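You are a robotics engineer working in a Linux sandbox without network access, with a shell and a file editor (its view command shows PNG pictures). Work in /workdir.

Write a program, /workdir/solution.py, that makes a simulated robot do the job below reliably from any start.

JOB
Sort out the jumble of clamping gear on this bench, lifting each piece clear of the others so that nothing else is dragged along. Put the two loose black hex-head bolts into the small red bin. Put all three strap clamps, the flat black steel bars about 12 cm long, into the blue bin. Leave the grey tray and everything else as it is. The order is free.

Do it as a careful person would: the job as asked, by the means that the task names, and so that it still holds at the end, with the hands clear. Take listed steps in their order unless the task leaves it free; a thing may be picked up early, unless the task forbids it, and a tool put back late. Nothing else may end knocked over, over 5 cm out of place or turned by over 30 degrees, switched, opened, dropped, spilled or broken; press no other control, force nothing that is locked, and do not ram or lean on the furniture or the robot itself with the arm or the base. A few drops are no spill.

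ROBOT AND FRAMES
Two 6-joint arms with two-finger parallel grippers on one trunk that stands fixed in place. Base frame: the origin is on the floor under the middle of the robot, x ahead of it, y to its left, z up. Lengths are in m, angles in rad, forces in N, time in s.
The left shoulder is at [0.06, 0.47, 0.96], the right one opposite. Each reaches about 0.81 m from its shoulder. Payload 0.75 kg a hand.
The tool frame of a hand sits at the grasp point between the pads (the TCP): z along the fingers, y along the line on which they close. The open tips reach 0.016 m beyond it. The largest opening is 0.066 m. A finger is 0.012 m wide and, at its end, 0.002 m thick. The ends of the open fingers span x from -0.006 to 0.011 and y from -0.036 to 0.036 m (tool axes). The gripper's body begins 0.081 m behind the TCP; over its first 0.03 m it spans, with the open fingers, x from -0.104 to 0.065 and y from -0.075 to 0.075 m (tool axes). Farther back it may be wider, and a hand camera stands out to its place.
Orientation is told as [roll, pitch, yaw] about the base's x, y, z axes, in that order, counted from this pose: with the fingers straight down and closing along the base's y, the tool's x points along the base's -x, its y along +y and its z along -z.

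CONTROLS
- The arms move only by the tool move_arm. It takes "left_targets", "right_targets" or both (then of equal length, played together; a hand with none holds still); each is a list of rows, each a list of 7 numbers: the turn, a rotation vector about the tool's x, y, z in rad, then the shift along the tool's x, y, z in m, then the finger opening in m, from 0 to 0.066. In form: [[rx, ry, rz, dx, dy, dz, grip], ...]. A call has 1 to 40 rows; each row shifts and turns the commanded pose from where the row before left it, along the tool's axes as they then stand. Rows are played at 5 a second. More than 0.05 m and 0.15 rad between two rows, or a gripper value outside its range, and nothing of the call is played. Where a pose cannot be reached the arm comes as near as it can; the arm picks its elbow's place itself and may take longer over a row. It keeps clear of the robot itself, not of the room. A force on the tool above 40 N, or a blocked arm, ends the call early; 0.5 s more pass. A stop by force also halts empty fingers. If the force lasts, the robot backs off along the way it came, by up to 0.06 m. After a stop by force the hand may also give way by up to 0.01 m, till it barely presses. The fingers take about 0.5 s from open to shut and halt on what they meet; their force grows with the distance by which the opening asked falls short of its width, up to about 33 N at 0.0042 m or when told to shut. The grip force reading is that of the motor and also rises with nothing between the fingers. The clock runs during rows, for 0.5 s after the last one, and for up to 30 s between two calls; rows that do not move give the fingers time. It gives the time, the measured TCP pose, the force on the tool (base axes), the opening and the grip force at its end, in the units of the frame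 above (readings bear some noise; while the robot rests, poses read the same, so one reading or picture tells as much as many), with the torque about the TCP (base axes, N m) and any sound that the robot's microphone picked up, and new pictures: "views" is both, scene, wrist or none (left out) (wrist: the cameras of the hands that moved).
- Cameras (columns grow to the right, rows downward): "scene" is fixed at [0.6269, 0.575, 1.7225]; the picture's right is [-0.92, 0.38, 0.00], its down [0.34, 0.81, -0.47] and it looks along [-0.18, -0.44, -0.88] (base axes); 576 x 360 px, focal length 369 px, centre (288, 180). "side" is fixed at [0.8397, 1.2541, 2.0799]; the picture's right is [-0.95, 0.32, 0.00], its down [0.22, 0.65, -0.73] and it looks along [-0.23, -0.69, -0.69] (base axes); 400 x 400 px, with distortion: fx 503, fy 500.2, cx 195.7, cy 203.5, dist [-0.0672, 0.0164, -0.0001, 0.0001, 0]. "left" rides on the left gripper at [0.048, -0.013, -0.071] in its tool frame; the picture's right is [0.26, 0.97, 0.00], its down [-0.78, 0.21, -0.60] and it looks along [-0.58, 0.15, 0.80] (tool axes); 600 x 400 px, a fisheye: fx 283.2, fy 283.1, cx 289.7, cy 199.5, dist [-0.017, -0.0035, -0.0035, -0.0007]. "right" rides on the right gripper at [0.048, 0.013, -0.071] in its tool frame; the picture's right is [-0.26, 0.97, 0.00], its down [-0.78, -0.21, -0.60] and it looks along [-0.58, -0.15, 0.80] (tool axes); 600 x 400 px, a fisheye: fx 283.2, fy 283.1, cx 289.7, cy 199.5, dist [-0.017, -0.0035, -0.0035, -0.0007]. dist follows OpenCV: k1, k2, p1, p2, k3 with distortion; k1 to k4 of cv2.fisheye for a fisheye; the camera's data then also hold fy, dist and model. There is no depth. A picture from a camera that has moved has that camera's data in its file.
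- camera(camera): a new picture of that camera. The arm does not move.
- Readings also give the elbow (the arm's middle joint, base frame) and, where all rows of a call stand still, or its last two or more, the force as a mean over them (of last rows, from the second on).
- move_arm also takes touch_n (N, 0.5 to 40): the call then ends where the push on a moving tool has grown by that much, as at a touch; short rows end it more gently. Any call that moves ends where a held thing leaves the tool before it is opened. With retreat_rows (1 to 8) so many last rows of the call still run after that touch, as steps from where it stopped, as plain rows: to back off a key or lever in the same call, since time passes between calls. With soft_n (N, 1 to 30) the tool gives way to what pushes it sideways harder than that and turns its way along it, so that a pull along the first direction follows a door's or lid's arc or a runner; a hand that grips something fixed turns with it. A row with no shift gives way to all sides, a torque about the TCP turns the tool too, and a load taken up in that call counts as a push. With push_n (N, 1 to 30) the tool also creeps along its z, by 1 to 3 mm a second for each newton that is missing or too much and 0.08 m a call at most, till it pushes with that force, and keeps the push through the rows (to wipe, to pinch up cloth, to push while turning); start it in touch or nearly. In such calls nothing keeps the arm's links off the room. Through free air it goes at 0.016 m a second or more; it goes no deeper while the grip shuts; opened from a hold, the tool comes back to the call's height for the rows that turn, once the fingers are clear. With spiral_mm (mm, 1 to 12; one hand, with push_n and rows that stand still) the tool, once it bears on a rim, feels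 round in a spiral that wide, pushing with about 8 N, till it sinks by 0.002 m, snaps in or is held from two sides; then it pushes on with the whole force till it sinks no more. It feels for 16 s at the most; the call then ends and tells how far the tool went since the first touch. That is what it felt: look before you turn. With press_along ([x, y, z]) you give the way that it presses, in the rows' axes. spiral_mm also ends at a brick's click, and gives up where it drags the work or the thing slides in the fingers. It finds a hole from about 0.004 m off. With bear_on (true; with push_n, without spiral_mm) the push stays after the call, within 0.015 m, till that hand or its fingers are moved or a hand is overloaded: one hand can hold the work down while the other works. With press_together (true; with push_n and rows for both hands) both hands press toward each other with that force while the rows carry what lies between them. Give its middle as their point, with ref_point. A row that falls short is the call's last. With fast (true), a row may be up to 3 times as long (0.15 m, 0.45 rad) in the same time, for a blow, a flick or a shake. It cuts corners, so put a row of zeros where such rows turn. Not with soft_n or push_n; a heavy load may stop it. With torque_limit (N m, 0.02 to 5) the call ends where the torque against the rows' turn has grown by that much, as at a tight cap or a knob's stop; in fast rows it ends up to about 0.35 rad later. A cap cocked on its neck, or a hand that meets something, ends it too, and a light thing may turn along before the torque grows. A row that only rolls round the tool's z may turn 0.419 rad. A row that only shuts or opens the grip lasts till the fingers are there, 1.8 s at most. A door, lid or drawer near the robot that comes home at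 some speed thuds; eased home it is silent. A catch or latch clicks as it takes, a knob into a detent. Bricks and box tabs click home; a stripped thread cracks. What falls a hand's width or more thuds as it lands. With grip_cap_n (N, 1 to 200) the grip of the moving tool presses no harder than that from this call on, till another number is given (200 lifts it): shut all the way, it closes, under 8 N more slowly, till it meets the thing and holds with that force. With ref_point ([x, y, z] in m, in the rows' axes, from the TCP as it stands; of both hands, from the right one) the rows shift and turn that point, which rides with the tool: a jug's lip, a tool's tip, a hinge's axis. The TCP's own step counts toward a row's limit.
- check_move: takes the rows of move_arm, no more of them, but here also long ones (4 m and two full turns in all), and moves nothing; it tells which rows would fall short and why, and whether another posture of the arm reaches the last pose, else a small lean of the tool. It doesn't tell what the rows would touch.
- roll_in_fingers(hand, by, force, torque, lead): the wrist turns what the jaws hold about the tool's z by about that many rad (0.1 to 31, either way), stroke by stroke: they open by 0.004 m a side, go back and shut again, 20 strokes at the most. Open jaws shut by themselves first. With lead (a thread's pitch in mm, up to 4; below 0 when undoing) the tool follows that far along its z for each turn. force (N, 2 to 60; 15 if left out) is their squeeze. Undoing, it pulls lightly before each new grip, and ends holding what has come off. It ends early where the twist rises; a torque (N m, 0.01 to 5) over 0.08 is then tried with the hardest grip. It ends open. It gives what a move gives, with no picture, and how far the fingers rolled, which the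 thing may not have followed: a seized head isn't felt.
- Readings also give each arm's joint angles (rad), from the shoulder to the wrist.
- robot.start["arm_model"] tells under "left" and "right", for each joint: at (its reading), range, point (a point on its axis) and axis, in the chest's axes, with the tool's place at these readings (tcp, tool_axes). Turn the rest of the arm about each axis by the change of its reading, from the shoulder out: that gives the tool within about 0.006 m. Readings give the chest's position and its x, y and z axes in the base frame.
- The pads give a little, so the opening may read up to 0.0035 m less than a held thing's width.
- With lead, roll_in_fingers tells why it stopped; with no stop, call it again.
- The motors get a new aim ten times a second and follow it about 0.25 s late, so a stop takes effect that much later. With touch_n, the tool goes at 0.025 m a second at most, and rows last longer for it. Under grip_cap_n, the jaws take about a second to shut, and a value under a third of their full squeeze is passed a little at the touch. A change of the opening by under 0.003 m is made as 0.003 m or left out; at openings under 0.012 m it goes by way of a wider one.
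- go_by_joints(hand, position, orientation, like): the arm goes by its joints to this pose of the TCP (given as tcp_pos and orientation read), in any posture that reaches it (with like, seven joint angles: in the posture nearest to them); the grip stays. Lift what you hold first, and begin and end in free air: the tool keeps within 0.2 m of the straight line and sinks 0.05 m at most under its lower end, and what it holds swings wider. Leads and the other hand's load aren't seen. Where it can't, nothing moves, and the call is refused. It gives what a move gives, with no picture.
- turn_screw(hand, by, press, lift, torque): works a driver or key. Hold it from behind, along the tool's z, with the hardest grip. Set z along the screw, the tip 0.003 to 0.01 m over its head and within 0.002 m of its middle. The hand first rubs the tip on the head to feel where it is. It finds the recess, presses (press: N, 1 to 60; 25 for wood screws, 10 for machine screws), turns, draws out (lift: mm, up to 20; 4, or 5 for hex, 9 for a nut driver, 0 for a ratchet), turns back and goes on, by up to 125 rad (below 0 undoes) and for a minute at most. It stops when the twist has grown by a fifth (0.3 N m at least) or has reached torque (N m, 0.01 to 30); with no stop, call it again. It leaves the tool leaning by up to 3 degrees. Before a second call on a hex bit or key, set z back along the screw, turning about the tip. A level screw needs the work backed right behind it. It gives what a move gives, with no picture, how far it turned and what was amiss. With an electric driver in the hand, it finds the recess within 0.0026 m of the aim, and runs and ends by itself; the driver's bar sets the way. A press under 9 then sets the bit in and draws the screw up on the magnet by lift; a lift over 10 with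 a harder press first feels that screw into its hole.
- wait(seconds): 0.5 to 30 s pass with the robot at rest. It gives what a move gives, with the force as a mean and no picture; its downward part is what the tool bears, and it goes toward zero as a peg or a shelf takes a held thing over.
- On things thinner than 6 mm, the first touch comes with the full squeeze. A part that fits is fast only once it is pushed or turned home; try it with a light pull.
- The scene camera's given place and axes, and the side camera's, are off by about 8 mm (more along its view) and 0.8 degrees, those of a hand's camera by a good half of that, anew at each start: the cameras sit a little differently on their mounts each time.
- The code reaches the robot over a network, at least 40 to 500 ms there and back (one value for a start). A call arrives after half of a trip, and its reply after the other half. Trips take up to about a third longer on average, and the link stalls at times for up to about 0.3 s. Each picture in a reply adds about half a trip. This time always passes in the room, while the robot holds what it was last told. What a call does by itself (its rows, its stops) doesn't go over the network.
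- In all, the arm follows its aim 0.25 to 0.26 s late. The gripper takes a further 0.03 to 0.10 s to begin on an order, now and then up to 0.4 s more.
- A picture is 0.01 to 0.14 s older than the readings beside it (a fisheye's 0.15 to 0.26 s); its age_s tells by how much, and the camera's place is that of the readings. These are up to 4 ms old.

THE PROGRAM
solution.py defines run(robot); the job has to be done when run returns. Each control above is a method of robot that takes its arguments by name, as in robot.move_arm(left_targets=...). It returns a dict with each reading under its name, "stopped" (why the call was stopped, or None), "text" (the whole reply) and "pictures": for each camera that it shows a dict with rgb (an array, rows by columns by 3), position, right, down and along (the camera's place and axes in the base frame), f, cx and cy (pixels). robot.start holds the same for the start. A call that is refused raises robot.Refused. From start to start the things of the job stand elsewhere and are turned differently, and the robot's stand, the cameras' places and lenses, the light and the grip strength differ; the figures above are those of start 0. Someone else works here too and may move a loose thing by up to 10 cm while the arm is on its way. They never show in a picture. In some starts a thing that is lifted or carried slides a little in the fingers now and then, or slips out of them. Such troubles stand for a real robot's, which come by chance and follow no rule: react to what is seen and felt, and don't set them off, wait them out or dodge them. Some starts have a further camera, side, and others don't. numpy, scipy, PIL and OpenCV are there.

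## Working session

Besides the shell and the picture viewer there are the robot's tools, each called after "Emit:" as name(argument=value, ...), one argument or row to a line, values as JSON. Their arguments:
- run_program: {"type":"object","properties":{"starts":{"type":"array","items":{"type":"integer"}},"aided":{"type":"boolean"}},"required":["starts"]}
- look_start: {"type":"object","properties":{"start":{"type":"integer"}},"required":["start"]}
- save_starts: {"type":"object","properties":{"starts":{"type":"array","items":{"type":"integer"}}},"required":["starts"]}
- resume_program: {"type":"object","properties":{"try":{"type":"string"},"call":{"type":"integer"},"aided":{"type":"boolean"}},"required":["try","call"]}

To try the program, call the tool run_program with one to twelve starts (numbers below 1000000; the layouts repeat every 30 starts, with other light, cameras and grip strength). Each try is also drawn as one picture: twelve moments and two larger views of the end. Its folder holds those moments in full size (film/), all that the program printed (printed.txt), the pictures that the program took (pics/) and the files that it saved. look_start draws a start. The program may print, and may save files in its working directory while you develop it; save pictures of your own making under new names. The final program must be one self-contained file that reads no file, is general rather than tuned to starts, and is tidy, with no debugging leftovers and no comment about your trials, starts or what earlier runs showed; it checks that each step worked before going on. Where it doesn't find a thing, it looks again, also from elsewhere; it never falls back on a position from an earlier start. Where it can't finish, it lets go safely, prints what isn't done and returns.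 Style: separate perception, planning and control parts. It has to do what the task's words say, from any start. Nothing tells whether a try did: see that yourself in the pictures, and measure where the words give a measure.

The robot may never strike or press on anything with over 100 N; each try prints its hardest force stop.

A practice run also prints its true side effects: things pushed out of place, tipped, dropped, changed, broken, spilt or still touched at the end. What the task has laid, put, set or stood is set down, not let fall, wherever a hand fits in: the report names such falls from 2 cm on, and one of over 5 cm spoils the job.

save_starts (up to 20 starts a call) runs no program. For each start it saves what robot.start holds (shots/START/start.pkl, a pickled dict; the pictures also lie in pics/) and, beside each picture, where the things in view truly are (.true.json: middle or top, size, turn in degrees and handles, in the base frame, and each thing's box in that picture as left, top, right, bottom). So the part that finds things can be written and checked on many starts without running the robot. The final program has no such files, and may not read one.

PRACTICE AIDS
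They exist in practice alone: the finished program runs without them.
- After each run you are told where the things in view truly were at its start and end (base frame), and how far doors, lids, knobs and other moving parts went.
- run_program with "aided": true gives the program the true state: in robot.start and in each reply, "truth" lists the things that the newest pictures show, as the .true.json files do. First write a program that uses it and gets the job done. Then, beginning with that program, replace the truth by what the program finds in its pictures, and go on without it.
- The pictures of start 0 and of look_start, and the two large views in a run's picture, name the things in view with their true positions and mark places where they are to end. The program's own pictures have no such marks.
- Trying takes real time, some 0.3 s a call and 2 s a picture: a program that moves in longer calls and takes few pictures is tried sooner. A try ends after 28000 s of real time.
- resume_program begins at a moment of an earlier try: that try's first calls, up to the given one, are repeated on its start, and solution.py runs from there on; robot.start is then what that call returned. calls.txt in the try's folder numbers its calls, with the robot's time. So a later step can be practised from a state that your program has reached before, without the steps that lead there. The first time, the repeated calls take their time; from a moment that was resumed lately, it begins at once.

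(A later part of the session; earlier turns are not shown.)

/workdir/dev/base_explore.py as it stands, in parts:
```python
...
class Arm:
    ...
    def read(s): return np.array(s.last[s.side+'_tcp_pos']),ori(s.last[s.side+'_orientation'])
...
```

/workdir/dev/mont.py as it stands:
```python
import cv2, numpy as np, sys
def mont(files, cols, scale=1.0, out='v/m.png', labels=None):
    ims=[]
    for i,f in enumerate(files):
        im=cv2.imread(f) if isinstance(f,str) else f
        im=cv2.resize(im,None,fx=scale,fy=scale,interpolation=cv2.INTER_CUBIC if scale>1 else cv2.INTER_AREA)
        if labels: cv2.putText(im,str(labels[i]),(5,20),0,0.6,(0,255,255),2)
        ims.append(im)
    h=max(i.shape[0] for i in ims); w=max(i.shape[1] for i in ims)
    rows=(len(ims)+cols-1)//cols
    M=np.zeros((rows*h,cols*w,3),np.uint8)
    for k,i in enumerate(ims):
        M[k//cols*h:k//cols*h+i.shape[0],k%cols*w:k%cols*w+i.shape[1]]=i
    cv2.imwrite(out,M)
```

```bash
cd /workdir && diff -r src dev/src_052 && echo same; ls runs | tail -12; cat src/50_scene.py
```

```text
same
050_start243
050_start244
050_start245
050_start246
051_start244
051_start245
052_start244
052_start245
052_start247
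052_start248
052_start249
052_start250
# --------------------------------------------------------------------------------------
# Perception: the scene, kept up to date picture by picture
# --------------------------------------------------------------------------------------

FOUND_SPREADS = {OVERHEAD: level_spread(0.03, 0.05), CONTAINER: level_spread(0.03, 0.1),
                 PIECE: level_spread(0.003, 0.05)}
BORNE_OUT, BELIED = 0.55, 0.38  # a picture's support that confirms a thing's place, or refutes it
IN_PLACE = 0.8  # the support from which a container has not even been pushed a little
PLAINLY_THERE = 0.63  # the score with which one picture is enough to give a thing another place
NEAR_GAPS = ((0.007, 0.12), (0.02, 0.3))  # shift and turn of a thing that was nudged, or pushed
SLANTS = (0.0, 0.2, -0.2, 0.45, -0.45, 0.68, -0.68)  # of a piece that has one end on something
END_FOR_END = make_pose((CLAMP.low[0] + CLAMP.high[0], 0, 0), about(2, np.pi))


def levelled(pose):
    """The upright pose on the bench under a pose."""
    return make_pose((*pose[:2, 3], BENCH_TOP), about(2, np.arctan2(pose[1, 0], pose[0, 0])))


def settled(shape, pose):
    """The pose in which a piece comes to rest when it is let go just above the floor."""
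    lie = max(shape.lies, key=lambda lie: lie[2, :3] @ pose[2, :3])
    return levelled(pose @ inverse(lie)) @ lie


def facing(pose, other):
    """A container's pose, turned half round if that brings it nearer to another."""
    return pose @ make_pose(axes=about(2, np.pi * (pose[:3, 0] @ other[:3, 0] < 0)))


def spots_in(container, step):
    return spots_around(container.pose, container.shape.half - 0.012, step)


def top_of(thing):
    return carry(thing.pose, thing.shape.corners)[:, 2].max()


def lies_in(thing, container):
    if thing.pose is None or container.pose is None or container.shape.rank != CONTAINER:
        return False
    place = (inverse(container.pose) @ thing.pose)[:3, 3]
    room = (*container.shape.half - WALL, container.shape.height + 0.005)
    return bool((np.abs(place) < room).all())


def is_stowed(piece, container):
    """Whether a piece lies in a container without leaning on its rim."""
    return lies_in(piece, container) and top_of(piece) < top_of(container) + 0.018


class Camera(Thing):
    """A fixed camera with its newest view."""

    def __init__(self, name, picture):
        self.view, self.mount, self.spread = View(picture), np.eye(4), spread_of(0.008, 0.014)
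        super().__init__(name, pose=self.view.pose)

    def take(self, picture):
        self.view = View(picture)
        self.view.pose = self.pose @ self.mount


class HandCamera(Camera):
    """A camera that rides on a tool. Its pose is the true pose of that tool."""

    def __init__(self, side, picture, reading, width):
        super().__init__(side, picture)
        self.mount = find_mount(self.view, inverse(reading) @ self.view.pose, width)
        self.pose, self.reading, self.spread = reading, reading, spread_of(0.006, 0.05)
        self.view.pose = reading @ self.mount
        self.hide(finger_shape(width), np.eye(4))

    @property
    def offset(self):
        """The twist from the tool's reading to its true pose."""
        return twist_between(self.reading, self.pose)

    def hide(self, shape, pose):
        covered = self.view.cover(shape.solids, inverse(self.mount) @ pose, 4)
        self.view.clear = self.view.clear & ~covered

    def advance(self, picture, reading, width, load):
        """Takes a new view, and tells how much doubt the way to it has added."""
        shift, angle = gap_between(self.reading, reading)
        travel = min(shift + 0.1 * angle, 0.3)
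        self.pose, self.reading = nudged(reading, self.offset), reading
        self.view = View(picture)
        self.hide(finger_shape(width), np.eye(4))
        if load:
            self.view.pose = self.mount
            load.pose = find_in_fingers(self.view, load.shape, load.pose, -self.pose[2, :3])
            self.hide(load.shape, load.pose)
        self.view.pose = self.pose @ self.mount
        return spread_of(0.001 + 0.01 * travel, 0.005 + 0.06 * travel)


class Scene:
    """What is on the bench. A thing whose place is not known has no pose."""

    def __init__(self, cameras):
        self.beam, self.tray = Thing("tapping arm", BEAM), Thing("tray", TRAY)
        self.blue_bin, self.red_bin = Thing("blue bin", BLUE_BIN), Thing("red bin", RED_BIN)
        self.clamps = [Thing("strap clamp", CLAMP) for _ in range(3)]
        self.bolts = [Thing("bolt", BOLT) for _ in range(2)]
        self.containers = [self.tray, self.blue_bin, self.red_bin]
        self.fixtures, self.pieces = [self.beam] + self.containers, self.clamps + self.bolts
        self.cameras, self.recent, self.never_seen = cameras, [], self.pieces
        self.estimate = Estimate(cameras + self.fixtures + self.pieces)
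        for camera in cameras:
            self.estimate.loosen(camera, camera.spread)

    def known(self, but=None):
        return [t for t in self.fixtures + self.pieces if t.pose is not None and t is not but]

    def presumed(self, but=None):
        """What is known, and the missing pieces that were last seen in a bin."""
        unseen = [Thing(piece.name, piece.shape, piece.last_seen)
                  for piece in self.pieces if piece.pose is None]
        return self.known(but) + [piece for piece in unseen
                                  if lies_in(piece, self.blue_bin) or lies_in(piece, self.red_bin)]

    def obstacles(self, but=None):
        """What is presumed to be on the bench, and the rest of the tapping arms."""
        return self.presumed(but) + [Thing(self.beam.name, shape, self.beam.pose @ pose)
                                     for shape, pose in BESIDE_BEAM if self.beam.pose is not None]

    def lose(self, thing):
        """Notes that a thing is gone from its place, with all that lay in it."""
        thing.contents = {piece: inverse(thing.pose) @ piece.pose
                          for piece in self.pieces if lies_in(piece, thing)}
        for lost in [thing, *thing.contents]:
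            lost.last_seen, lost.pose = lost.pose, None
        self.recent = []

    def place(self, thing, pose):
        """Notes where a thing has been found, with all that lay in it."""
        pose = facing(pose, thing.last_seen) if thing.contents else pose
        self.estimate.place(thing, pose, FOUND_SPREADS[thing.shape.rank])
        self.never_seen = [piece for piece in self.never_seen if piece is not thing]
        for piece, inside in thing.contents.items():
            self.place(piece, pose @ inside)

    def stir(self, place, distance=0.002):
        """Allows for the things around a place having been nudged about that far by a hand."""
        self.recent = []
        for thing in self.known(self.beam):
            if np.linalg.norm(thing.pose[:3, 3] - place) < 0.17:
                self.estimate.loosen(thing, level_spread(distance, distance / thing.shape.radius))

    def register(self, camera, things):
        """Sets a camera and some things right by the camera's newest view."""
        camera.view.pose = camera.pose @ camera.mount
        outlines = {thing: outline_of(camera.view, thing, self.known()) for thing in things}
        if sum(len(outline.points) for outline in outlines.values()) >= 20:
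            guess = self.estimate.aim(camera, outlines.values())
            shown = [thing for thing in things if len(outlines[thing].points)]
            self.estimate.absorb(camera, guess, shown, self.known())

    def register_afresh(self, saved, things):
        """Sets all cameras right, beginning from the estimate before the things were found."""
        poses = {thing: thing.pose for thing in things if thing.pose is not None}
        self.estimate.restore(saved)
        for thing, pose in poses.items():
            self.place(thing, pose)
        for camera in self.cameras:
            self.register(camera, self.known())
        for camera in self.cameras:
            camera.view.pose = camera.pose @ camera.mount

    def find_fixtures(self):
        """Looks for the missing large things in the newest views of all cameras."""
        saved, self.recent = self.estimate.saved(), [camera.view for camera in self.cameras]
        missing = [thing for thing in self.fixtures if thing.pose is None]
        for thing in missing:
            if thing in self.containers:
                thing.pose = self.vote(thing.shape)
                self.register_afresh(saved, missing)
        for thing in [thing for thing in missing if thing.pose is None] + missing:
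            unfound = thing.pose is None
            centre, half = (WORK_AREA, WORK_HALF) if unfound else (thing.pose, (0.1, 0.1))
            search = Search(self.recent, thing.shape, centre[:3, 3], self.known(thing))
            found = search.candidates(spots_around(centre, half, thing.shape.step))
            found.append((0.38 if unfound else search.judge(thing.pose)[0], thing.pose))
            thing.pose = max(found, key=lambda candidate: candidate[0])[1]
        self.register_afresh(saved, missing)
        self.recent = []

    def vote(self, shape):
        """The pose on which views agree best, although their cameras are not yet set right."""
        spots = spots_around(WORK_AREA, WORK_HALF, shape.step)
        loose = [self.estimate.doubt(camera)[3, 3] > 0.02 ** 2 for camera in self.cameras]
        searches = [Search([camera.view], shape, WORK_AREA[:3, 3], self.known())
                    for camera in self.cameras]
        lists = [search.candidates(spots, tilting) for search, tilting in zip(searches, loose)]

        def alike(a, b):
            twist = twist_between(a, b)
            return np.linalg.norm(twist[:3]) < 0.06 and (twist[5] + 0.25) % np.pi < 0.5

        def votes(pose):
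            return sum(max((score ** 4 for score, other in found if alike(pose, other)), default=0)
                       for found in lists)

        tallies = [(votes(pose) + score ** 4 * (0.1 if tilting else 0.5), pose)
                   for tilting, found in zip(loose, lists) for score, pose in found]
        tally, pose = max(tallies, key=lambda entry: entry[0], default=(0, None))
        return levelled(pose) if tally ** 0.25 > 0.55 else None

    def see(self, camera):
        """Takes in the newest view of a hand's camera, and follows what has been moved."""
        saved = self.estimate.saved()
        self.register(camera, self.known())
        for container in self.containers:
            if container.pose is not None and self.support(container, camera.view) < IN_PLACE:
                saved = self.follow_push(container, camera, saved)
        doubted = [thing for thing in self.known(self.beam)
                   if self.support(thing, camera.view) < BORNE_OUT]
        if doubted:
            self.estimate.restore(saved)
            doubted += [piece for piece in self.pieces if any(lies_in(piece, t) for t in doubted)]
            self.register(camera, [thing for thing in self.known() if thing not in doubted])
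            for thing in self.known():
                if thing in doubted and thing.pose is not None:
                    self.trace(thing, camera)
        for clamp in self.clamps:
            if clamp.pose is not None and self.support(clamp, camera.view, unseen=0.0):
                self.check_way_round(clamp, camera)
        self.recent = self.recent[-4:] + [camera.view]

    def follow_push(self, container, camera, unregistered):
        """Shifts a container with its contents, if a view fits that better than leaving them.

        Takes and gives the estimate as it is without that view.
        """
        registered, old_support = self.estimate.saved(), self.support(container, camera.view)
        pose = best_nearby(camera.view, container.shape, container.pose, self.known(container))
        self.estimate.restore(unregistered)
        push = pose @ inverse(container.pose)
        for thing in [piece for piece in self.pieces if lies_in(piece, container)] + [container]:
            spread = level_spread(0.003, 0.003 / thing.shape.radius)
            self.estimate.place(thing, push @ thing.pose, spread)
        pushed = self.estimate.saved()
        self.register(camera, self.known())
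        if self.support(container, camera.view, unseen=0.0) > max(old_support, BORNE_OUT) + 0.06:
            self.recent = []
            return pushed
        self.estimate.restore(registered)
        camera.view.pose = camera.pose @ camera.mount
        return unregistered

    def check_way_round(self, clamp, camera):
        """Turns a clamp's pose end for end if that fits better. Only a view of its side tells."""
        view, others = camera.view, self.known(clamp)
        if abs(unit(view.pose[:3, 3] - clamp.pose[:3, 3]) @ clamp.pose[:3, 1]) > 0.25:
            share, pose = fit_along(view, CLAMP, clamp.pose @ END_FOR_END, others)
            if share > fit_along(view, CLAMP, clamp.pose, others)[0] + 0.04:
                self.place(clamp, pose)
                self.register(camera, [clamp])

    def support(self, thing, view, unseen=1.0):
        """How well a view bears a thing out, or `unseen` if it shows too little of it to tell."""
        outline = outline_of(view, thing, self.known())
        distance = np.linalg.norm(view.pose[:3, 3] - thing.pose[:3, 3])
        least_share, most_distance = (0.45, 0.28) if thing in self.pieces else (0.25, 0.45)
        if outline.share_in_view < least_share or distance > most_distance:
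            return unseen
        return support([outline.match(1.5)], 0.65)

    def better_place(self, thing, view):
        """The score and pose with which a view shows a thing better than where it is taken to be.

        Most things stay where they are, so near places are favoured.
        """
        def merit(candidate):
            score, pose = candidate
            return score + 0.08 * sum(within(pose, thing.pose, *gap) for gap in NEAR_GAPS)

        shape = thing.shape
        search = Search([view], shape, thing.pose[:3, 3], self.presumed(thing))
        spots = spots_around(levelled(thing.pose), (0.12, 0.12), shape.step)
        for container in self.containers:
            if shape.rank == PIECE and lies_in(thing, container):
                spots = spots_in(container, shape.step)
        found = search.candidates(spots, shape.rank == CONTAINER, guesses=[thing.pose])
        best = max(found, key=merit, default=(0, thing.pose))
        is_better = merit(best) > PLAINLY_THERE and best[0] > search.judge(thing.pose)[0] + 0.1
        return best if is_better else (0, None)

    def trace(self, thing, camera):
        """Looks for a thing around the place where a view fails to show it.

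        What shows elsewhere may also be a piece of its kind that has not been seen so far.
        """
        view, shape = camera.view, thing.shape
        if self.support(thing, view) < BORNE_OUT:
            score, pose = self.better_place(thing, view)
            twins = [piece for piece in self.never_seen if piece.shape is shape]
            if score and twins and not overlaps(shape, pose, thing):
                self.place(twins[0], pose)
                self.trace(thing, camera)
                return
            if score or self.support(thing, view) < BELIED:
                self.lose(thing)
            if score and (shape.rank == PIECE or score > 0.7):
                self.place(thing, pose if shape.rank == PIECE else levelled(pose))
        if thing.pose is not None:
            self.register(camera, [thing])

    def areas_around(self, lead):
        """Spots where a piece may lie, area by area from a place on, and whether each has walls."""
        def remoteness(area):
            spots, walled = area
            return np.linalg.norm(spots - lead, axis=1).min() - 0.015 * walled

        lead = np.r_[lead[:2], BENCH_TOP]
        areas = [(spots_in(t, BOLT.step), True) for t in self.containers if t.pose is not None]
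        for centre in lead + box((0, -0.2, 0.2), (0, -0.2, 0.2), [0]):
            if (np.abs(centre - WORK_AREA[:3, 3])[:2] < WORK_HALF).all():
                areas.append((spots_around(make_pose(centre), (0.11, 0.11), BOLT.step), False))
        return sorted(areas, key=remoteness)

    def find_pieces(self, camera, spots, least, tilting):
        """Looks for the missing pieces in the recent views, taking the clearest first.

        Once the newest view belies what has been found, the older ones no longer count.
        """
        views = self.recent[::-1]
        for slant in SLANTS if tilting else SLANTS[:1]:
            for _ in self.pieces:
                missing = {piece.shape: piece for piece in self.pieces if piece.pose is None}
                found = [(0, None, None)]
                for shape, piece in missing.items():
                    search = Search(views, shape, spots.mean(0), self.known())
                    found += [(*entry, piece) for entry in search.candidates(spots, tilting, slant)]
                score, pose, piece = max(found, key=lambda entry: entry[0])
                if score < least:
                    break
                self.place(piece, pose)
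                self.trace(piece, camera)
                if piece.pose is None:
                    views = [camera.view]
```

```bash
cd /workdir && cat src/90_job.py src/80_worker.py
```

```text
# --------------------------------------------------------------------------------------
# The job
# --------------------------------------------------------------------------------------

MOST_STEPS = 120
MOST_SURVEYS = 6
MOST_PICKS = 8  # of one piece
MOST_DELIVERIES = 6  # after one pick


class Job:
    """Chooses what to do next. Each kind of step tells whether there was anything for it to do."""

    def __init__(self, robot):
        self.robot, pictures = robot, robot.start["pictures"]
        hands = [Hand(robot, side) for side in ("left", "right")]
        eyes = [HandCamera(hand.side, pictures[hand.side], hand.reading, hand.width)
                for hand in hands]
        self.fixed_cameras = [Camera(name, pictures[name])
                              for name in ("scene", "side") if name in pictures]
        self.scene = scene = Scene(self.fixed_cameras + eyes)
        self.workers = [Worker(hand, eye, scene) for hand, eye in zip(hands, eyes)]
        self.active, self.set_back = self.workers[0], False
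        self.targets = (dict.fromkeys(scene.clamps, scene.blue_bin)
                        | dict.fromkeys(scene.bolts, scene.red_bin))
        self.picks, self.searches = collections.Counter(), collections.Counter()
        self.failed = {piece: [] for piece in scene.pieces}
        self.surveys, self.viewpoints, self.deliveries, self.delivered = 0, [], 0, set()

    def undone(self):
        return [piece for piece, target in self.targets.items() if not is_stowed(piece, target)]

    def to_follow(self, piece):
        return sum(other.shape is piece.shape and other is not piece for other in self.undone())

    def workers_near(self, place):
        """Both arms, with the nearer one first. The one at work has a head start."""
        return sorted(self.workers, key=lambda worker: (np.linalg.norm(worker.arm.shoulder - place)
                                                        - 0.15 * (worker is self.active)))

    def call_out(self, worker):
        """Gives the room over the bench to one arm."""
        for other in self.workers:
            if other is not worker:
                other.park()
        self.active = worker
        return worker

    def find_fixtures(self):
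        self.scene.find_fixtures()
        for worker in self.workers:
            worker.arm.offset = worker.camera.offset

    def unfold(self):
        """Brings out an arm that is folded back, once it is known where the chucks hang."""
        for worker in self.workers:
            if worker.is_folded and self.scene.beam.pose is not None:
                self.call_out(worker).unfold()
                return True
        return False

    def survey(self):
        """Looks for missing large things with all cameras, then again from other places."""
        if all(thing.pose is not None for thing in self.scene.fixtures):
            self.surveys = 0
            return False
        if self.surveys >= (1 if self.active.hand.load else MOST_SURVEYS):
            return False
        self.surveys += 1
        if self.surveys == 2:
            self.call_out(self.active).park()
        elif self.surveys > 2:
            worker = self.call_out(self.workers[self.surveys % 2])
            half = shifted(WORK_AREA, (0, np.copysign(0.25, worker.arm.shoulder[1]), 0))
            worker.face(spots_around(half, (0.25, 0.25), 0.08), self.viewpoints)
        for camera in self.fixed_cameras:
            camera.take(self.robot.camera(camera=camera.name)["pictures"][camera.name])
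        for worker in self.workers:
            worker.take_picture()
        self.find_fixtures()
        return True

    def seek(self, thorough):
        """Looks for a missing piece: at first near where it should be, and later all around."""
        for piece in self.scene.pieces:
            lead = self.scene.tray.pose if piece.last_seen is None else piece.last_seen
            if piece.pose is None and lead is not None and self.searches[piece] <= thorough:
                self.searches[piece] += 1
                areas = self.scene.areas_around(lead[:3, 3])
                everywhere = thorough and piece not in self.delivered
                for spots, walled in areas if everywhere else areas[:2]:
                    if self.search_area(piece, spots, 0.5 if walled else 0.56):
                        self.searches[piece] = 0
                        break
                return True
        return False

    def search_area(self, piece, spots, least_score):
        """Looks at an area from several places, and tells whether the piece was found."""
        near, other = self.workers_near(spots.mean(0))
        if np.linalg.norm(other.arm.shoulder - spots.mean(0)) > 0.7:
            other = near
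        viewpoints = []
        for worker in (near, near, near, other):
            if self.call_out(worker).face(spots[::len(spots) // 40], viewpoints):
                worker.look()
                if len(viewpoints) > 1:
                    tilting = len(viewpoints) > 2
                    self.scene.find_pieces(worker.camera, spots, least_score, tilting)
            if piece.pose is not None:
                return True
        return False

    def choose(self):
        """The piece to take next, with its arm and grasp: high ones first, then far ones."""
        pieces = [piece for piece in self.undone() if piece.pose is not None
                  and self.targets[piece].pose is not None and self.picks[piece] < MOST_PICKS]
        for choice, layer in itertools.product((0, 1), from_the_top(pieces)):
            options = []
            for piece in layer:
                target, obstacles = self.targets[piece], self.scene.obstacles(piece)
                worker = self.workers_near(target.pose[:3, 3])[choice]
                grasp = plan_grasp(worker.arm, worker.hand.joints, piece, target, obstacles,
                                   self.to_follow(piece), self.failed[piece])
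                if grasp:
                    reach = np.linalg.norm(piece.pose[:3, 3] - worker.arm.shoulder)
                    order = (max(grasp.cost, TIGHT), bool(grasp.ease_out),
                             -reach if piece.shape.heavy else grasp.cost)
                    options.append((order, worker, piece, grasp))
            if options:
                return min(options, key=lambda option: option[0])[1:]
        return None

    def pick(self):
        if not (chosen := self.choose()):
            return False
        worker, piece, grasp = chosen
        self.picks[piece] += 1
        self.deliveries = 0
        self.delivered.discard(piece)
        self.failed[piece].append(grasp)
        self.call_out(worker).take(piece, grasp)
        self.failed[piece].clear()
        if grasp.ease_out and self.picks[piece] <= MOST_PICKS // 2:
            worker.ease_out(grasp.ease_out)
        else:
            worker.lift()
        return True

    def unload(self):
        """Brings the held piece into its bin; failing that, back into the tray or just down."""
        worker, load = self.active, self.active.hand.load
        if not load:
            return False
        self.deliveries += 1
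        if self.deliveries <= MOST_DELIVERIES:
            worker.deliver(self.targets[load.piece], self.to_follow(load.piece))
            self.delivered.add(load.piece)
            worker.check_on(load.piece)
        elif self.deliveries == MOST_DELIVERIES + 1:
            worker.deliver(self.scene.tray, 0)
        else:
            worker.put_down_here()
        return True

    def recover(self):
        if not self.set_back:
            return False
        self.scene.stir(self.active.hand.pose[:3, 3], 0.005)
        self.active.get_clear()
        self.set_back = False
        return True

    def withdraw(self):
        self.call_out(self.active).park()
        return False

    def repeat(self, steps, most):
        """Again and again, takes the first of the steps that has anything to do."""
        for _ in range(most):
            try:
                if not any(step() for step in steps):
                    return
            except Exception as setback:  # also a refused call, or a fit or plan that broke down
                print(f"{type(setback).__name__}: {setback}")
                self.set_back = True

    def run(self):
        self.find_fixtures()
        self.repeat([self.recover, self.unfold, self.survey, self.unload, lambda: self.seek(False),
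                     self.pick, lambda: self.seek(True)], MOST_STEPS)
        self.repeat([self.recover, self.unload, self.withdraw], 3 * MOST_DELIVERIES)
        for piece in self.undone():
            print(f"Not done: a {piece.name} is not seen in the {self.targets[piece].name}.")


def run(robot):
    Job(robot).run()
# --------------------------------------------------------------------------------------
# The steps of one arm
# --------------------------------------------------------------------------------------

class Worker:
    """One arm with its camera. A step that does not work raises a Setback.

    way_out holds the postures by which the hand came down among the things, lowest first.
    """

    def __init__(self, hand, camera, scene):
        self.hand, self.arm, self.camera, self.scene = hand, hand.arm, camera, scene
        self.parked, self.way_out = hand.joints[UPPER] < 0, []

    @property
    def is_folded(self):
        """Whether the arm still rests with its elbow behind its shoulder."""
        return self.parked and self.hand.joints[UPPER] < 0

    def take_picture(self):
        hand, camera = self.hand, self.camera
        doubt = camera.advance(hand.picture(), hand.reading, hand.width, hand.load)
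        self.scene.estimate.loosen(camera, doubt)

    def look(self):
        self.take_picture()
        self.scene.see(self.camera)
        self.arm.offset = self.camera.offset

    def watch(self, thing, expected):
        self.look()
        if thing.pose is None or not within(thing.pose, expected, 0.008, 0.12):
            raise Setback(f"the {thing.name} is not where it was seen before")

    def travel(self, joints):
        cost, route = plan_route(self.arm, self.hand.joints, joints, FULL_OPENING,
                                 self.scene.obstacles(), detours=200)
        if cost > HOPELESS:
            raise Setback("the hand's way is not free")
        self.parked, self.way_out, self.hand.opening = False, [], FULL_OPENING
        self.hand.follow(route)

    def face(self, spots, earlier):
        """Brings the camera to see the spots from a new place, and tells whether there is one."""
        obstacles = self.scene.obstacles()
        joints = plan_look(self.arm, self.hand.joints, self.camera, spots, obstacles, earlier)
        if joints is not None:
            earlier.append((self.arm.tool_pose(joints) @ self.camera.mount)[:3, 3])
            self.travel(joints)
        return joints is not None

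    def unfold(self):
        self.parked = False
        self.hand.follow(plan_unfold(self.arm, self.hand.joints, self.scene.obstacles()))
        self.park()

    def park(self):
        if not self.parked:
            self.travel(plan_park(self.arm, self.scene.obstacles()))
            self.parked = True

    def least_upper(self):
        load = self.hand.load
        return least_upper_for(load.shape, self.hand.joints) if load else -np.inf

    def over(self, pose, opening):
        return over(self.arm, pose, opening, self.scene.obstacles())

    def rise(self, heights, pose, may_touch=False):
        """Moves through heights above a pose, and tells by how much it misses the last."""
        path = plumb_path(self.arm, pose, heights, self.least_upper())
        return self.hand.follow(path, GENTLE, may_touch)

    def take(self, piece, grasp):
        """Comes down on a piece, looking twice on the way, and shuts the fingers on it."""
        hand, planned_for = self.hand, piece.pose
        self.travel(self.over(piece.pose @ grasp.pose, grasp.opening)[-1])
        self.watch(piece, planned_for)
        pose, hand.opening = piece.pose @ grasp.pose, grasp.opening
        self.way_out = self.over(pose, grasp.opening)
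        hover = top_of(piece) + 0.015 - lowest(pose, hand_points(grasp.opening))
        hand.follow(way_in(self.arm, piece, grasp, [hover]), GENTLE)
        self.watch(piece, planned_for)
        way = way_in(self.arm, piece, grasp, np.linspace(hover - 0.008, 0, 3))
        miss = hand.follow(way, GENTLE, may_touch=True)
        if miss[2] > (grasp.depth if grasp.ease_out else 0.007):
            raise Setback(f"the fingers did not get down beside the {piece.name}")
        self.scene.lose(piece)
        if not self.shut(grasp):
            raise Setback(f"the fingers did not shut on the {piece.name} alone")
        piece.last_seen = None
        held = shifted(grasp.load.pose, -miss @ hand.pose[:3, :3] * (1, 0, 1))
        hand.load = Load(piece, held, grasp.load.lie)
        self.scene.stir(hand.pose[:3, 3])

    def shut(self, grasp):
        """Shuts the fingers, and tells whether what they hold is as wide as the piece.

        While a shallow grasp also catches the rim beside the piece, it is made a little higher.
        """
        hand, pose, tolerance = self.hand, self.hand.pose, max(0.0018, 0.075 * grasp.width)
        hand.grip(0.0)
        for height in (0.002, 0.004, 0.006, 0.008):
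            if grasp.ease_out and hand.width > grasp.width + tolerance:
                hand.grip(grasp.opening)
                self.rise([height], pose, may_touch=True)
                hand.grip(0.0)
        return abs(hand.width - grasp.width) <= tolerance

    def lift(self):
        hand = self.hand
        hand.follow(plan_lift(self.arm, hand.pose, hand.load, self.scene.obstacles()), GENTLE)

    def feel_down(self, pose):
        """Lowers the load through a pose until it rests, and tells how far above that pose it does.

        It rests when the tool lags more and more. The higher it is, the more lag that takes.
        """
        load, lags = self.hand.load, []
        clearance = lowest(pose @ load.pose, load.shape.corners) - BENCH_TOP - FLOOR
        for height in np.arange(0.003, -0.03 - clearance, -0.004):
            lags.append(self.rise([height], pose, may_touch=True)[2])
            if lags[-1] > max(0.0045 + 0.2 * max(clearance + height - 0.003, 0), min(lags) + 0.004):
                break
        self.rise([0.0], self.hand.pose, may_touch=True)
        return self.hand.pose[2, 3] - pose[2, 3]

    def let_go(self):
        hand, load = self.hand, self.hand.load
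        self.scene.stir(hand.pose[:3, 3])
        self.scene.place(load.piece, settled(load.shape, hand.pose @ load.pose))
        hand.load = None
        self.get_clear()

    def ease_out(self, distance):
        """Sets the load down a little farther from the wall beside it."""
        hand = self.hand
        pose = shifted(hand.pose, distance * unit(hand.pose[:3, 1] * (1, 1, 0)))
        self.rise([0.008], hand.pose)
        self.rise([0.008], pose)
        self.way_out = self.over(pose, hand.width)[:7]
        self.feel_down(pose)
        self.let_go()

    def approach(self, target, to_follow):
        """Carries the load over a container, looking on the way, and gives the way down into it."""
        hand, arm = self.hand, self.arm
        for _ in range(7):
            self.look()
            if target.pose is None:
                raise Setback(f"the {target.name} is not where it was seen before")
            plan = plan_carry(arm, hand.joints, hand.load, hand.width, target,
                              self.scene.obstacles(), to_follow, detours=60)
            if plan is None:
                break
            if within(hand.pose, arm.tool_pose(plan.way_down[0]), 0.015, 0.15):
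                return plan.way_down
            self.way_out = []
            hand.follow(up_to_rim(arm, plan.route, hand.load, target))
        raise Setback(f"there is no way into the {target.name}")

    def deliver(self, target, to_follow):
        """Sets the load down in a container, leaving room for so many more, and looks at it."""
        hand, way = self.hand, self.approach(target, to_follow)
        self.way_out = way[::-1]
        if (hand.follow(way[:-1], GENTLE)[2] > 0.02
                or self.feel_down(self.arm.tool_pose(way[-1])) > 0.025):
            raise Setback(f"the way down into the {target.name} is blocked")
        self.let_go()
        hand.grip(FULL_OPENING)
        self.look()

    def check_on(self, piece):
        """Makes sure that a piece lies as it was set down. If no view shows that, it is missing."""
        scene, viewpoints = self.scene, []
        while piece.pose is not None and scene.support(piece, self.camera.view, 0.0) < BORNE_OUT:
            corners = carry(piece.pose, piece.shape.corners)
            if len(viewpoints) < 2 and self.face(corners, viewpoints):
                self.look()
            else:
                scene.lose(piece)

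    def put_down_here(self):
        self.way_out = [self.hand.joints]
        self.feel_down(self.hand.pose)
        self.let_go()

    def get_clear(self):
        """Takes the hand back up from among the things, with nothing in it but its load."""
        hand, arm = self.hand, self.arm
        if hand.load and hand.is_empty:
            hand.load.piece.last_seen, hand.load = hand.pose @ hand.load.pose, None
        if not hand.load and hand.opening == 0:
            hand.grip(hand.width + RELEASE_PLAY)
        higher = [joints for joints in self.way_out
                  if arm.tool_pose(joints)[2, 3] > hand.pose[2, 3] + 0.008]
        if higher:
            path = arm.with_upper_arm(np.array(higher), self.least_upper())
            hand.follow([hand.joints, *path[arm.leeway(path) > -0.02]], 2 * GENTLE)
        self.way_out = []
```

```bash
cd /workdir && ls runs/052_start250; grep -n -E "PUSHED|SETBACK" runs/052_start*/out.txt | head -40; cat dev/logw.py; cat dev/tools.py
```

```text
calls.txt
film
film.png
log.pkl
out.txt
pics
printed.txt
solution.py
runs/052_start244/out.txt:32:PUSHED tray [ 0 -2] 0.71 -> 0.79
runs/052_start244/out.txt:60:PUSHED tray [ 0 -1] 0.70 -> 0.82
runs/052_start244/out.txt:183:SETBACK the bolt slipped out
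runs/052_start244/out.txt:201:SETBACK the bolt slipped out
runs/052_start244/out.txt:213:PUSHED tray [-1 -1] 0.72 -> 0.79
runs/052_start245/out.txt:137:PUSHED red bin [ 1 -1] 0.72 -> 0.82
runs/052_start247/out.txt:47:PUSHED tray [ 4 -1] 0.67 -> 0.74
runs/052_start248/out.txt:51:PUSHED blue bin [-4  1] 0.63 -> 0.84
runs/052_start249/out.txt:55:PUSHED tray [ 0 -3] 0.73 -> 0.83
runs/052_start249/out.txt:135:PUSHED red bin [1 0] 0.75 -> 0.82
runs/052_start250/out.txt:25:PUSHED red bin [-3 -2] 0.60 -> 0.71
runs/052_start250/out.txt:28:PUSHED red bin [-3  1] 0.50 -> 0.63
runs/052_start250/out.txt:34:PUSHED red bin [3 3] 0.55 -> 0.71
import pickle,time,traceback
LOG=[]; CALLS=[]; OUT=open('out.txt','w'); JOB=[]
def P(*a): print(*a,file=OUT,flush=True)
I=lambda v:(np.asarray(v)*1e3).round().astype(int)
class Tap:
    def __init__(s,r): s.r=r; s.start=r.start; s.Refused=r.Refused; CALLS.append(('start',None,r.start)); s.truth=r.start.get('truth')
    def camera(s,**k): x=s.r.camera(**k); CALLS.append(('camera',k,x)); s.truth=x.get('truth'); return x
    def move_arm(s,**k): x=s.r.move_arm(**k); CALLS.append(('move',k,x)); return x
_f=Hand.follow
def follow(s,path,pace=BRISK,may_touch=False):
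    q0=s.joints
    try: m=_f(s,path,pace,may_touch)
    except Setback as e: P('  STOP',len(CALLS)-1,e,s.joints.round(2),'dq',I(path[-1]-q0)); raise
    P('   ',s.side[0],'c%d t%.0f'%(len(CALLS)-1,s.t),'q',I(s.joints[:3]),'e',I(s.joints-path[-1]),'mm',I(m),'F',s.F,'w',s.width); return m
Hand.follow=follow
_t=Hand.take_readings
def tr(s,r): _t(s,r); s.F=round(np.linalg.norm(r[s.side+'_contact_force'])); s.t=r['t']
Hand.take_readings=tr
def short(sc,t): return (t.name[:4] if t in sc.fixtures else t.name[0]+str(sc.pieces.index(t)))
def where(p): return '%s %d'%(I(p[:3,3]),np.degrees(np.arctan2(p[1,0],p[0,0])))+('' if p[2,2]>.99 else ' z%s'%p[2,:3].round(2))
_l=Worker.look
def look(s):
    h=s.hand; sc=s.scene; before=h.load and h.load.pose; t0=time.time(); prior=[t.pose for t in sc.fixtures+sc.pieces]; cov=sc.estimate.covariance.copy(); off=s.camera.offset; last=s.camera.reading
    _l(s); v=s.camera.view
    P('  look',len(LOG),'c%d'%(len(CALLS)-1),I(h.pose[:3,3]),I(s.arm.offset),' '.join('%s:%.2f'%(short(sc,t),x) for t in sc.known() for x in [sc.support(t,v)] if x<1),'%.1fs'%(time.time()-t0))
    LOG.append(dict(call=len(CALLS)-1,pose=h.pose,mount=s.camera.mount,width=h.width,reading=h.reading,side=h.side,load=h.load and (h.load.piece.name,h.load.pose),load0=before,things=[(t.name,t.pose) for t in sc.known()],prior=prior,cov=cov,off=off,last=last))
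Worker.look=look
def wrap(cls,name,show):
    f=getattr(cls,name)
    def g(s,*a,**k):
        m=show(s,*a,**k)
        if m is not None: P(name.upper(),m)
        try: return f(s,*a,**k)
        except Setback as e:
            if cls is Job: P('SETBACK',e)
            raise
    setattr(cls,name,g)
for n in ('survey','unload','seek','pick','recover','withdraw'): wrap(Job,n,lambda s,*a:None)
wrap(Scene,'lose',lambda s,t:short(s,t))
wrap(Scene,'place',lambda s,t,p:None if getattr(s,'quiet',0) else short(s,t)+' '+where(p))
wrap(Worker,'take',lambda s,p,g:'%s %s cost %.1f %s lean %s'%(short(s.scene,p),where(p.pose),g.cost,I([g.opening,g.depth,g.ease_out]),(p.pose@g.pose)[2,:2].round(2)))
wrap(Worker,'deliver',lambda s,t,n:t.name)
wrap(Worker,'face',lambda s,sp,e:I(sp.mean(0)))
_fp=Scene.follow_push
def fp(s,c,cam,u):
    p=c.pose; a=s.support(c,cam.view); r=_fp(s,c,cam,u)
    if r is not u: P('PUSHED',c.name,I((c.pose-p)[:2,3]),'%.2f -> %.2f'%(a,s.support(c,cam.view)))
    return r
Scene.follow_push=fp
_ff=Scene.find_fixtures
def ff(s):
    s.quiet=1; t0=time.time(); _ff(s); s.quiet=0; P('FIXTURES',[t.pose is not None and where(t.pose) for t in s.fixtures],'%.0fs'%(time.time()-t0))
Scene.find_fixtures=ff
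_c=Search.candidates
def cand(s,spots,*a,**k):
    f=_c(s,spots,*a,**k)
    if not getattr(JOB[0].scene,'quiet',0): P('      cand',len(s.views),'; '.join('%.2f %s'%(a,where(p)) for a,p in f[:4]))
    return f
Search.candidates=cand
_pc=plan_carry
def plan_carry(arm,start,load,*a,**k):
    r=_pc(arm,start,load,*a,**k)
    if JOB[0].active.hand.load: P('      carry',r and '%.1f to %s'%(r[0],where(arm.tool_pose(r[2][-1])@load.pose)))
    return r
def run(robot):
    t0=time.time()
    try: JOB.append(Job(Tap(robot))); (main(JOB[0]) if 'main' in globals() else JOB[0].run())
    except Exception as e: P(traceback.format_exc()); print(traceback.format_exc()[-300:])
    finally: P('END %.0fs real %.0fs cpu'%(time.time()-t0,time.process_time())); pickle.dump((LOG,CALLS),open('log.pkl','wb'))
import sys; sys.path.insert(0,'/workdir/dev')
from mont import *; from truth import *; from sol import *
SECOND_BEAM=BESIDE_BEAM[0][1]
def true_pose(t):
    n=t['name']; c=np.array(t['centre']); R=turn([0,0,np.radians(t.get('yaw',0))])
    if 'tray' in n: return TRAY,make_pose([*c[:2],BENCH_TOP],R)
    if n=='reject bin': return RED_BIN,make_pose([*c[:2],BENCH_TOP],R@turn([0,0,np.pi/2]))
    if n=='parts bin': return BLUE_BIN,make_pose([*c[:2],BENCH_TOP],R@turn([0,0,np.pi/2]))
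    if 'strap' in n: return CLAMP,make_pose(c+R@[.0025,0,-.0025],R@turn([0,0,np.pi]))
    if 'bolt' in n: return BOLT,make_pose(c+R@[-.007,0,-.0003],R@turn([0,.08,0]))
    return None,None
def true_things(T):
    out=[]
    for t in T:
        sh,p=true_pose(t)
        if sh is not None: out.append(Thing(t['name'],sh,p))
        if sh is TRAY:
            c=p[:3,3]
            out.append(Thing('beam',BEAM,make_pose(c+[.385,.39,0],turn([0,0,np.arctan2(-.487,-.276)]))@make_pose([.6,0,0])))
    return out
def draw(view,things,k=1.5,blockers=None):
    im=cv2.resize(view.rgb[...,::-1],None,fx=k,fy=k,interpolation=cv2.INTER_CUBIC)
    cs,_=cv2.findContours(view.clear.astype(np.uint8),cv2.RETR_LIST,cv2.CHAIN_APPROX_SIMPLE)
    cv2.polylines(im,[((c+.5)*k).astype(np.int32) for c in cs],True,(255,255,0),1)
    for t in things:
        o=outline_of(view,t,blockers or things).match(1.5)
        for p,h in zip(o.pixels,o.hits()): cv2.circle(im,tuple(((p+.5)*k-.5).round().astype(int)),1,(0,255,0) if h>.5 else (255,0,255),-1)
    return im
def read_pose(r,side): return make_pose(r[side+'_tcp_pos'],Rotation.from_euler('xyz',r[side+'_orientation']).as_matrix()@FINGERS_DOWN)
SH={'report tray':TRAY,'reject bin':RED_BIN,'parts bin':BLUE_BIN,'strap clamp':CLAMP,'long hex bolt':BOLT,'tapping arm':BEAM,'beam':BEAM,'tray':TRAY,'red bin':RED_BIN,'blue bin':BLUE_BIN,'bolt':BOLT}
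def logview(e):
    v=View(e['pic']); v.pose=e['pose']@e['mount']; m=inverse(e['mount'])
    v.clear=v.lens_area&~v.cover(finger_shape(e['width']).solids,m,4)
    if e['load']: v.clear&=~v.cover(SH[e['load'][0]].solids,m@e['load'][1],6)
    return v,[Thing(n,SH[n],p) for n,p in e['things'] if n not in('bench','beam')]
def log(name): return pickle.load(open(f'/workdir/runs/{name}/log.pkl','rb'))
I=lambda v:(np.asarray(v)*1e3).round().astype(int)
np.set_printoptions(linewidth=200,suppress=True,precision=3)
def regview(s,c):
    pose,m=pickle.load(open('/workdir/dev/reg.pkl','rb'))[s,c]; v=View(start(s)['pictures'][c]); v.pose=pose
    if v.fisheye: v.clear=v.lens_area&~v.cover(finger_shape(.0659).solids,inverse(m),4)
    return v
def crop(v,T,k=4,size=(400,300),blockers=None):
    im=draw(v,T,k,blockers); c=v.pixels(carry(inverse(v.pose),T[0].pose[None,:3,3]))[0]*k
    return cv2.getRectSubPix(im,size,(float(c[0]),float(c[1])))
import functools,glob
@functools.lru_cache(2)
def runlog(name):
    d=sorted(glob.glob(f'/workdir/runs/{name}'))[-1]; return pickle.load(open(d+'/log.pkl','rb'))
def lv(name,i):
    L,C=runlog(name); e=dict(L[i]); r=C[e['call']][2]; e['pic']=r['pictures'][e['side']]; v,T=logview(e); return v,T,e,r.get('truth')
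def sheet(name,looks,out,k=1,cols=2):
    ims=[]
    for i in looks:
        v,T,e,_=lv(name,i); im=draw(v,T,k)
        if e['load']:
            v.clear=v.lens_area&~v.cover(finger_shape(e['width']).solids,inverse(e['mount']),4)
            for p in Outline(v,SH[e['load'][0]],e['pose']@e['load'][1]).match(1.5).pixels: cv2.circle(im,tuple((p*k).round().astype(int)),2,(0,255,255),-1)
        cv2.putText(im,str(i),(5,25),0,.8,(0,255,255),2); ims.append(im)
    while len(ims)%cols: ims.append(0*ims[0])
    cv2.imwrite('/workdir/v/'+out,np.vstack([np.hstack(ims[i:i+cols]) for i in range(0,len(ims),cols)]))
def cmp(name,looks=None):
    L,C=runlog(name)
    for i in looks or range(len(L)):
        e=L[i]; A=true_things(C[e['call']][2]['truth']); out=[]
        for n,p in e['things']:
            c=[t for t in A if t.shape is SH[n]]
            if c:
                t=min(c,key=lambda t:gap_between(t.pose,p)[0]); q=facing(p,t.pose); d=twist_between(t.pose,q)
                if np.linalg.norm(d[:3])<.05: out.append('%s%s %d,%d,%d'%(n[:2],'*'*int(t.shape.rank==PIECE and (q!=p).any()),*I(d[[0,1,5]])))
        print(i,' | '.join(out))
def moves(name,thr=.003,skip=('arm','rag','drawer')):
    """true displacements between calls (aided runs)"""
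    L,C=runlog(name); last={}
    for i,(k,a,r) in enumerate(C):
        T=[t for t in r.get('truth',[]) if not any(s in t['name'] for s in skip)]
        for n in {t['name'] for t in T}:
            cur=[np.array(t['centre']) for t in T if t['name']==n]
            if 'bin' in n or 'tray' in n:
                if n in last and np.linalg.norm(cur[0]-last[n])>thr: print(' c%d'%i,k,n,I(cur[0]-last[n]))
                if n not in last or np.linalg.norm(cur[0]-last[n])>thr: last[n]=cur[0]
def beam_moves(name):
    L,C=runlog(name); last={}
    for i,(k,a,r) in enumerate(C):
        for t in r.get('truth',[]):
            if 'housing' in t['name']:
                c=np.array(t['centre']); n=t['name']
                if n in last and np.linalg.norm(c-last[n])>.0015: print(' c%d'%i,n[12:17],'beam',I(c-last[n]))
                last[n]=c
```

```bash
cd /workdir && sed -n 1,45p runs/052_start250/out.txt | cut -c1-170; tail -3 runs/052_start250/out.txt
```

```text
FIXTURES ['[ 488 -141  776] -119', '[403  -7 776] 90', '[566 295 776] 139', '[ 460 -311  776] 1'] 41s
    r c1 t24 q [ 145  420 1508] e [ -5   0   8  10  -6 -13] mm [-1  0 -2] F 5 w 0.0661
FACE [405 -16 776]
    l c2 t27 q [-971  707 1154] e [-2  5  4  9  3 -2] mm [-1  2 -4] F 5 w 0.0661
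  look 0 c3 [364  40 913] [ -3   1   1 -22   2 -48] tray:0.90 blue:0.68 2.0s
FACE [405 -16 776]
    l c4 t32 q [-829  871  846] e [ 0  3 -8 -7  4  2] mm [ 0 -2  1] F 19 w 0.0661
  look 1 c5 [425  35 921] [ -2   1   2 -23   0 -47] tray:0.82 1.8s
      cand 2 0.80 [373  24 797] 89; 0.76 [436  24 796] 90; 0.72 [437  24 797] 89; 0.65 [375  24 796] 86
      cand 2 0.76 [434 -71 790] -70; 0.75 [376 -77 790] -120; 0.71 [433 -71 790] -67; 0.65 [436 -79 790] -69
PLACE s2 [373  24 797] 89
      cand 2 0.77 [436  24 796] 90; 0.73 [435  24 796] 91; 0.61 [419  98 796] 0; 0.57 [436  28 797] -89
      cand 2 0.76 [434 -71 790] -70; 0.76 [376 -77 790] -120; 0.64 [436 -79 790] -69; 0.63 [372 -84 790] -118
PLACE s1 [436  24 796] 90
      cand 2 0.64 [419  98 796] 0; 0.63 [419  98 796] 0; 0.56 [419 103 796] 4; 0.56 [418 100 797] -178
      cand 2 0.79 [434 -71 790] -70; 0.76 [376 -77 790] -120; 0.74 [434 -73 790] -69; 0.64 [436 -78 790] -70
PLACE b4 [434 -71 790] -70
      cand 2 0.64 [419  98 796] 0; 0.58 [419 102 796] 4; 0.54 [418  99 797] -179; 0.41 [392 103 796] 177
      cand 2 0.76 [376 -77 790] -120; 0.68 [375 -78 790] -117; 0.63 [372 -84 790] -119; 0.53 [379 -71 790] -117
PLACE b3 [376 -77 790] -120
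      cand 2 0.64 [419  98 796] 0; 0.56 [419 102 796] 4; 0.50 [418 102 797] -176; 0.43 [424  98 797] 178
PLACE s0 [419  98 796] 0
TAKE s1 [436  23 796] 90 cost 0.3 [44 21  0] lean [-0.32  0.12]
    l c6 t64 q [-838  883  980] e [-1  4  3  0 -4 -1] mm [-1  0 -3] F 8 w 0.0661
PUSHED red bin [-3 -2] 0.60 -> 0.71
  look 2 c7 [435  25 880] [ -1   3   2 -20  -2 -45] tray:0.85 red :0.71 s1:0.70 s2:0.78 b4:0.84 2.9s
    l c8 t67 q [-840  913 1010] e [-2 -2 -1 -4  0  3] mm [-1 -1  1] F 7 w 0.044
PUSHED red bin [-3  1] 0.50 -> 0.63
  look 3 c9 [434  22 857] [ -1   3   2 -17  -4 -44] tray:0.84 red :0.63 s1:0.67 s2:0.72 b4:0.87 2.3s
    l c10 t70 q [-835  980 1044] e [ 1  0 -1  0 -2 -1] mm [1 0 0] F 7 w 0.044
LOSE s1
    l c12 t74 q [-849  988  849] e [ 2  8  2  2 -8  5] mm [ 1  1 -5] F 14 w 0.0196
DELIVER blue bin
PUSHED red bin [3 3] 0.55 -> 0.71
  look 4 c13 [431  20 857] [ -1   3   2 -21  -4 -44] tray:0.83 red :0.71 s2:0.78 2.3s
      carry 3.9 to [549 306 798] 68
    l c14 t78 q [-602  992  593] e [ 2  4 -9 -2 12 -3] mm [0 1 1] F 20 w 0.0196
  look 5 c15 [446 163 936] [ -3   0   1 -47   4 -45] tray:0.78 2.3s
      carry 3.2 to [549 306 797] 59
    l c16 t82 q [-244  990  692] e [-1 -2 -7 -6  3 -4] mm [ 1 -2  3] F 8 w 0.0196
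  look 6 c17 [550 303 903] [ -2   0   1 -39 -14 -48] blue:0.89 1.5s
      carry 0.8 to [550 306 797] 59
    l c18 t85 q [-237  988  892] e [ 2 -3 -6 -7  5  4] mm [1 0 3] F 6 w 0.0196
    l c19 t87 q [-241  986  988] e [-1 -2  4 -4 -1 -1] mm [-1 -1  0] F 7 w 0.0196
    l c20 t88 q [-241  992  987] e [-2 -2  1 -2 -1  2] mm [ 0 -1  1] F 17 w 0.0196
  look 33 c130 [ 439 -312  894] [ -4   4  -2 -45 -43 120] red :0.87 b3:0.70 b4:0.59 1.7s
    r c131 t284 q [ 147  418 1498] e [-3 -2 -2 -1  0 -1] mm [ 1 -1  2] F 7 w 0.0658
END 554s real 97s cpu
```

```bash
cd /workdir && export OMP_NUM_THREADS=1 && cat dev/build.sh && dev/build.sh solution.py && cp solution.py dev/safe_053.py && python3 -c "import ast,sys;ast.parse(open('solution.py').read())" && wc solution.py && awk 'length>100' solution.py | wc -l && grep -n -E "open\(|pickle|truth" solution.py
```

```text
#!/bin/bash
# build.sh OUT [extra files]
cd /workdir; out=$1; shift
python3 - "$out" "$@" <<'P'
import sys,glob
parts=[open(f).read().strip('\n') for f in sorted(glob.glob('src/*.py'))+sys.argv[2:]]
open(sys.argv[1],'w').write('\n\n\n'.join(parts)+'\n')
P
  2489  14251 122717 solution.py
0
```

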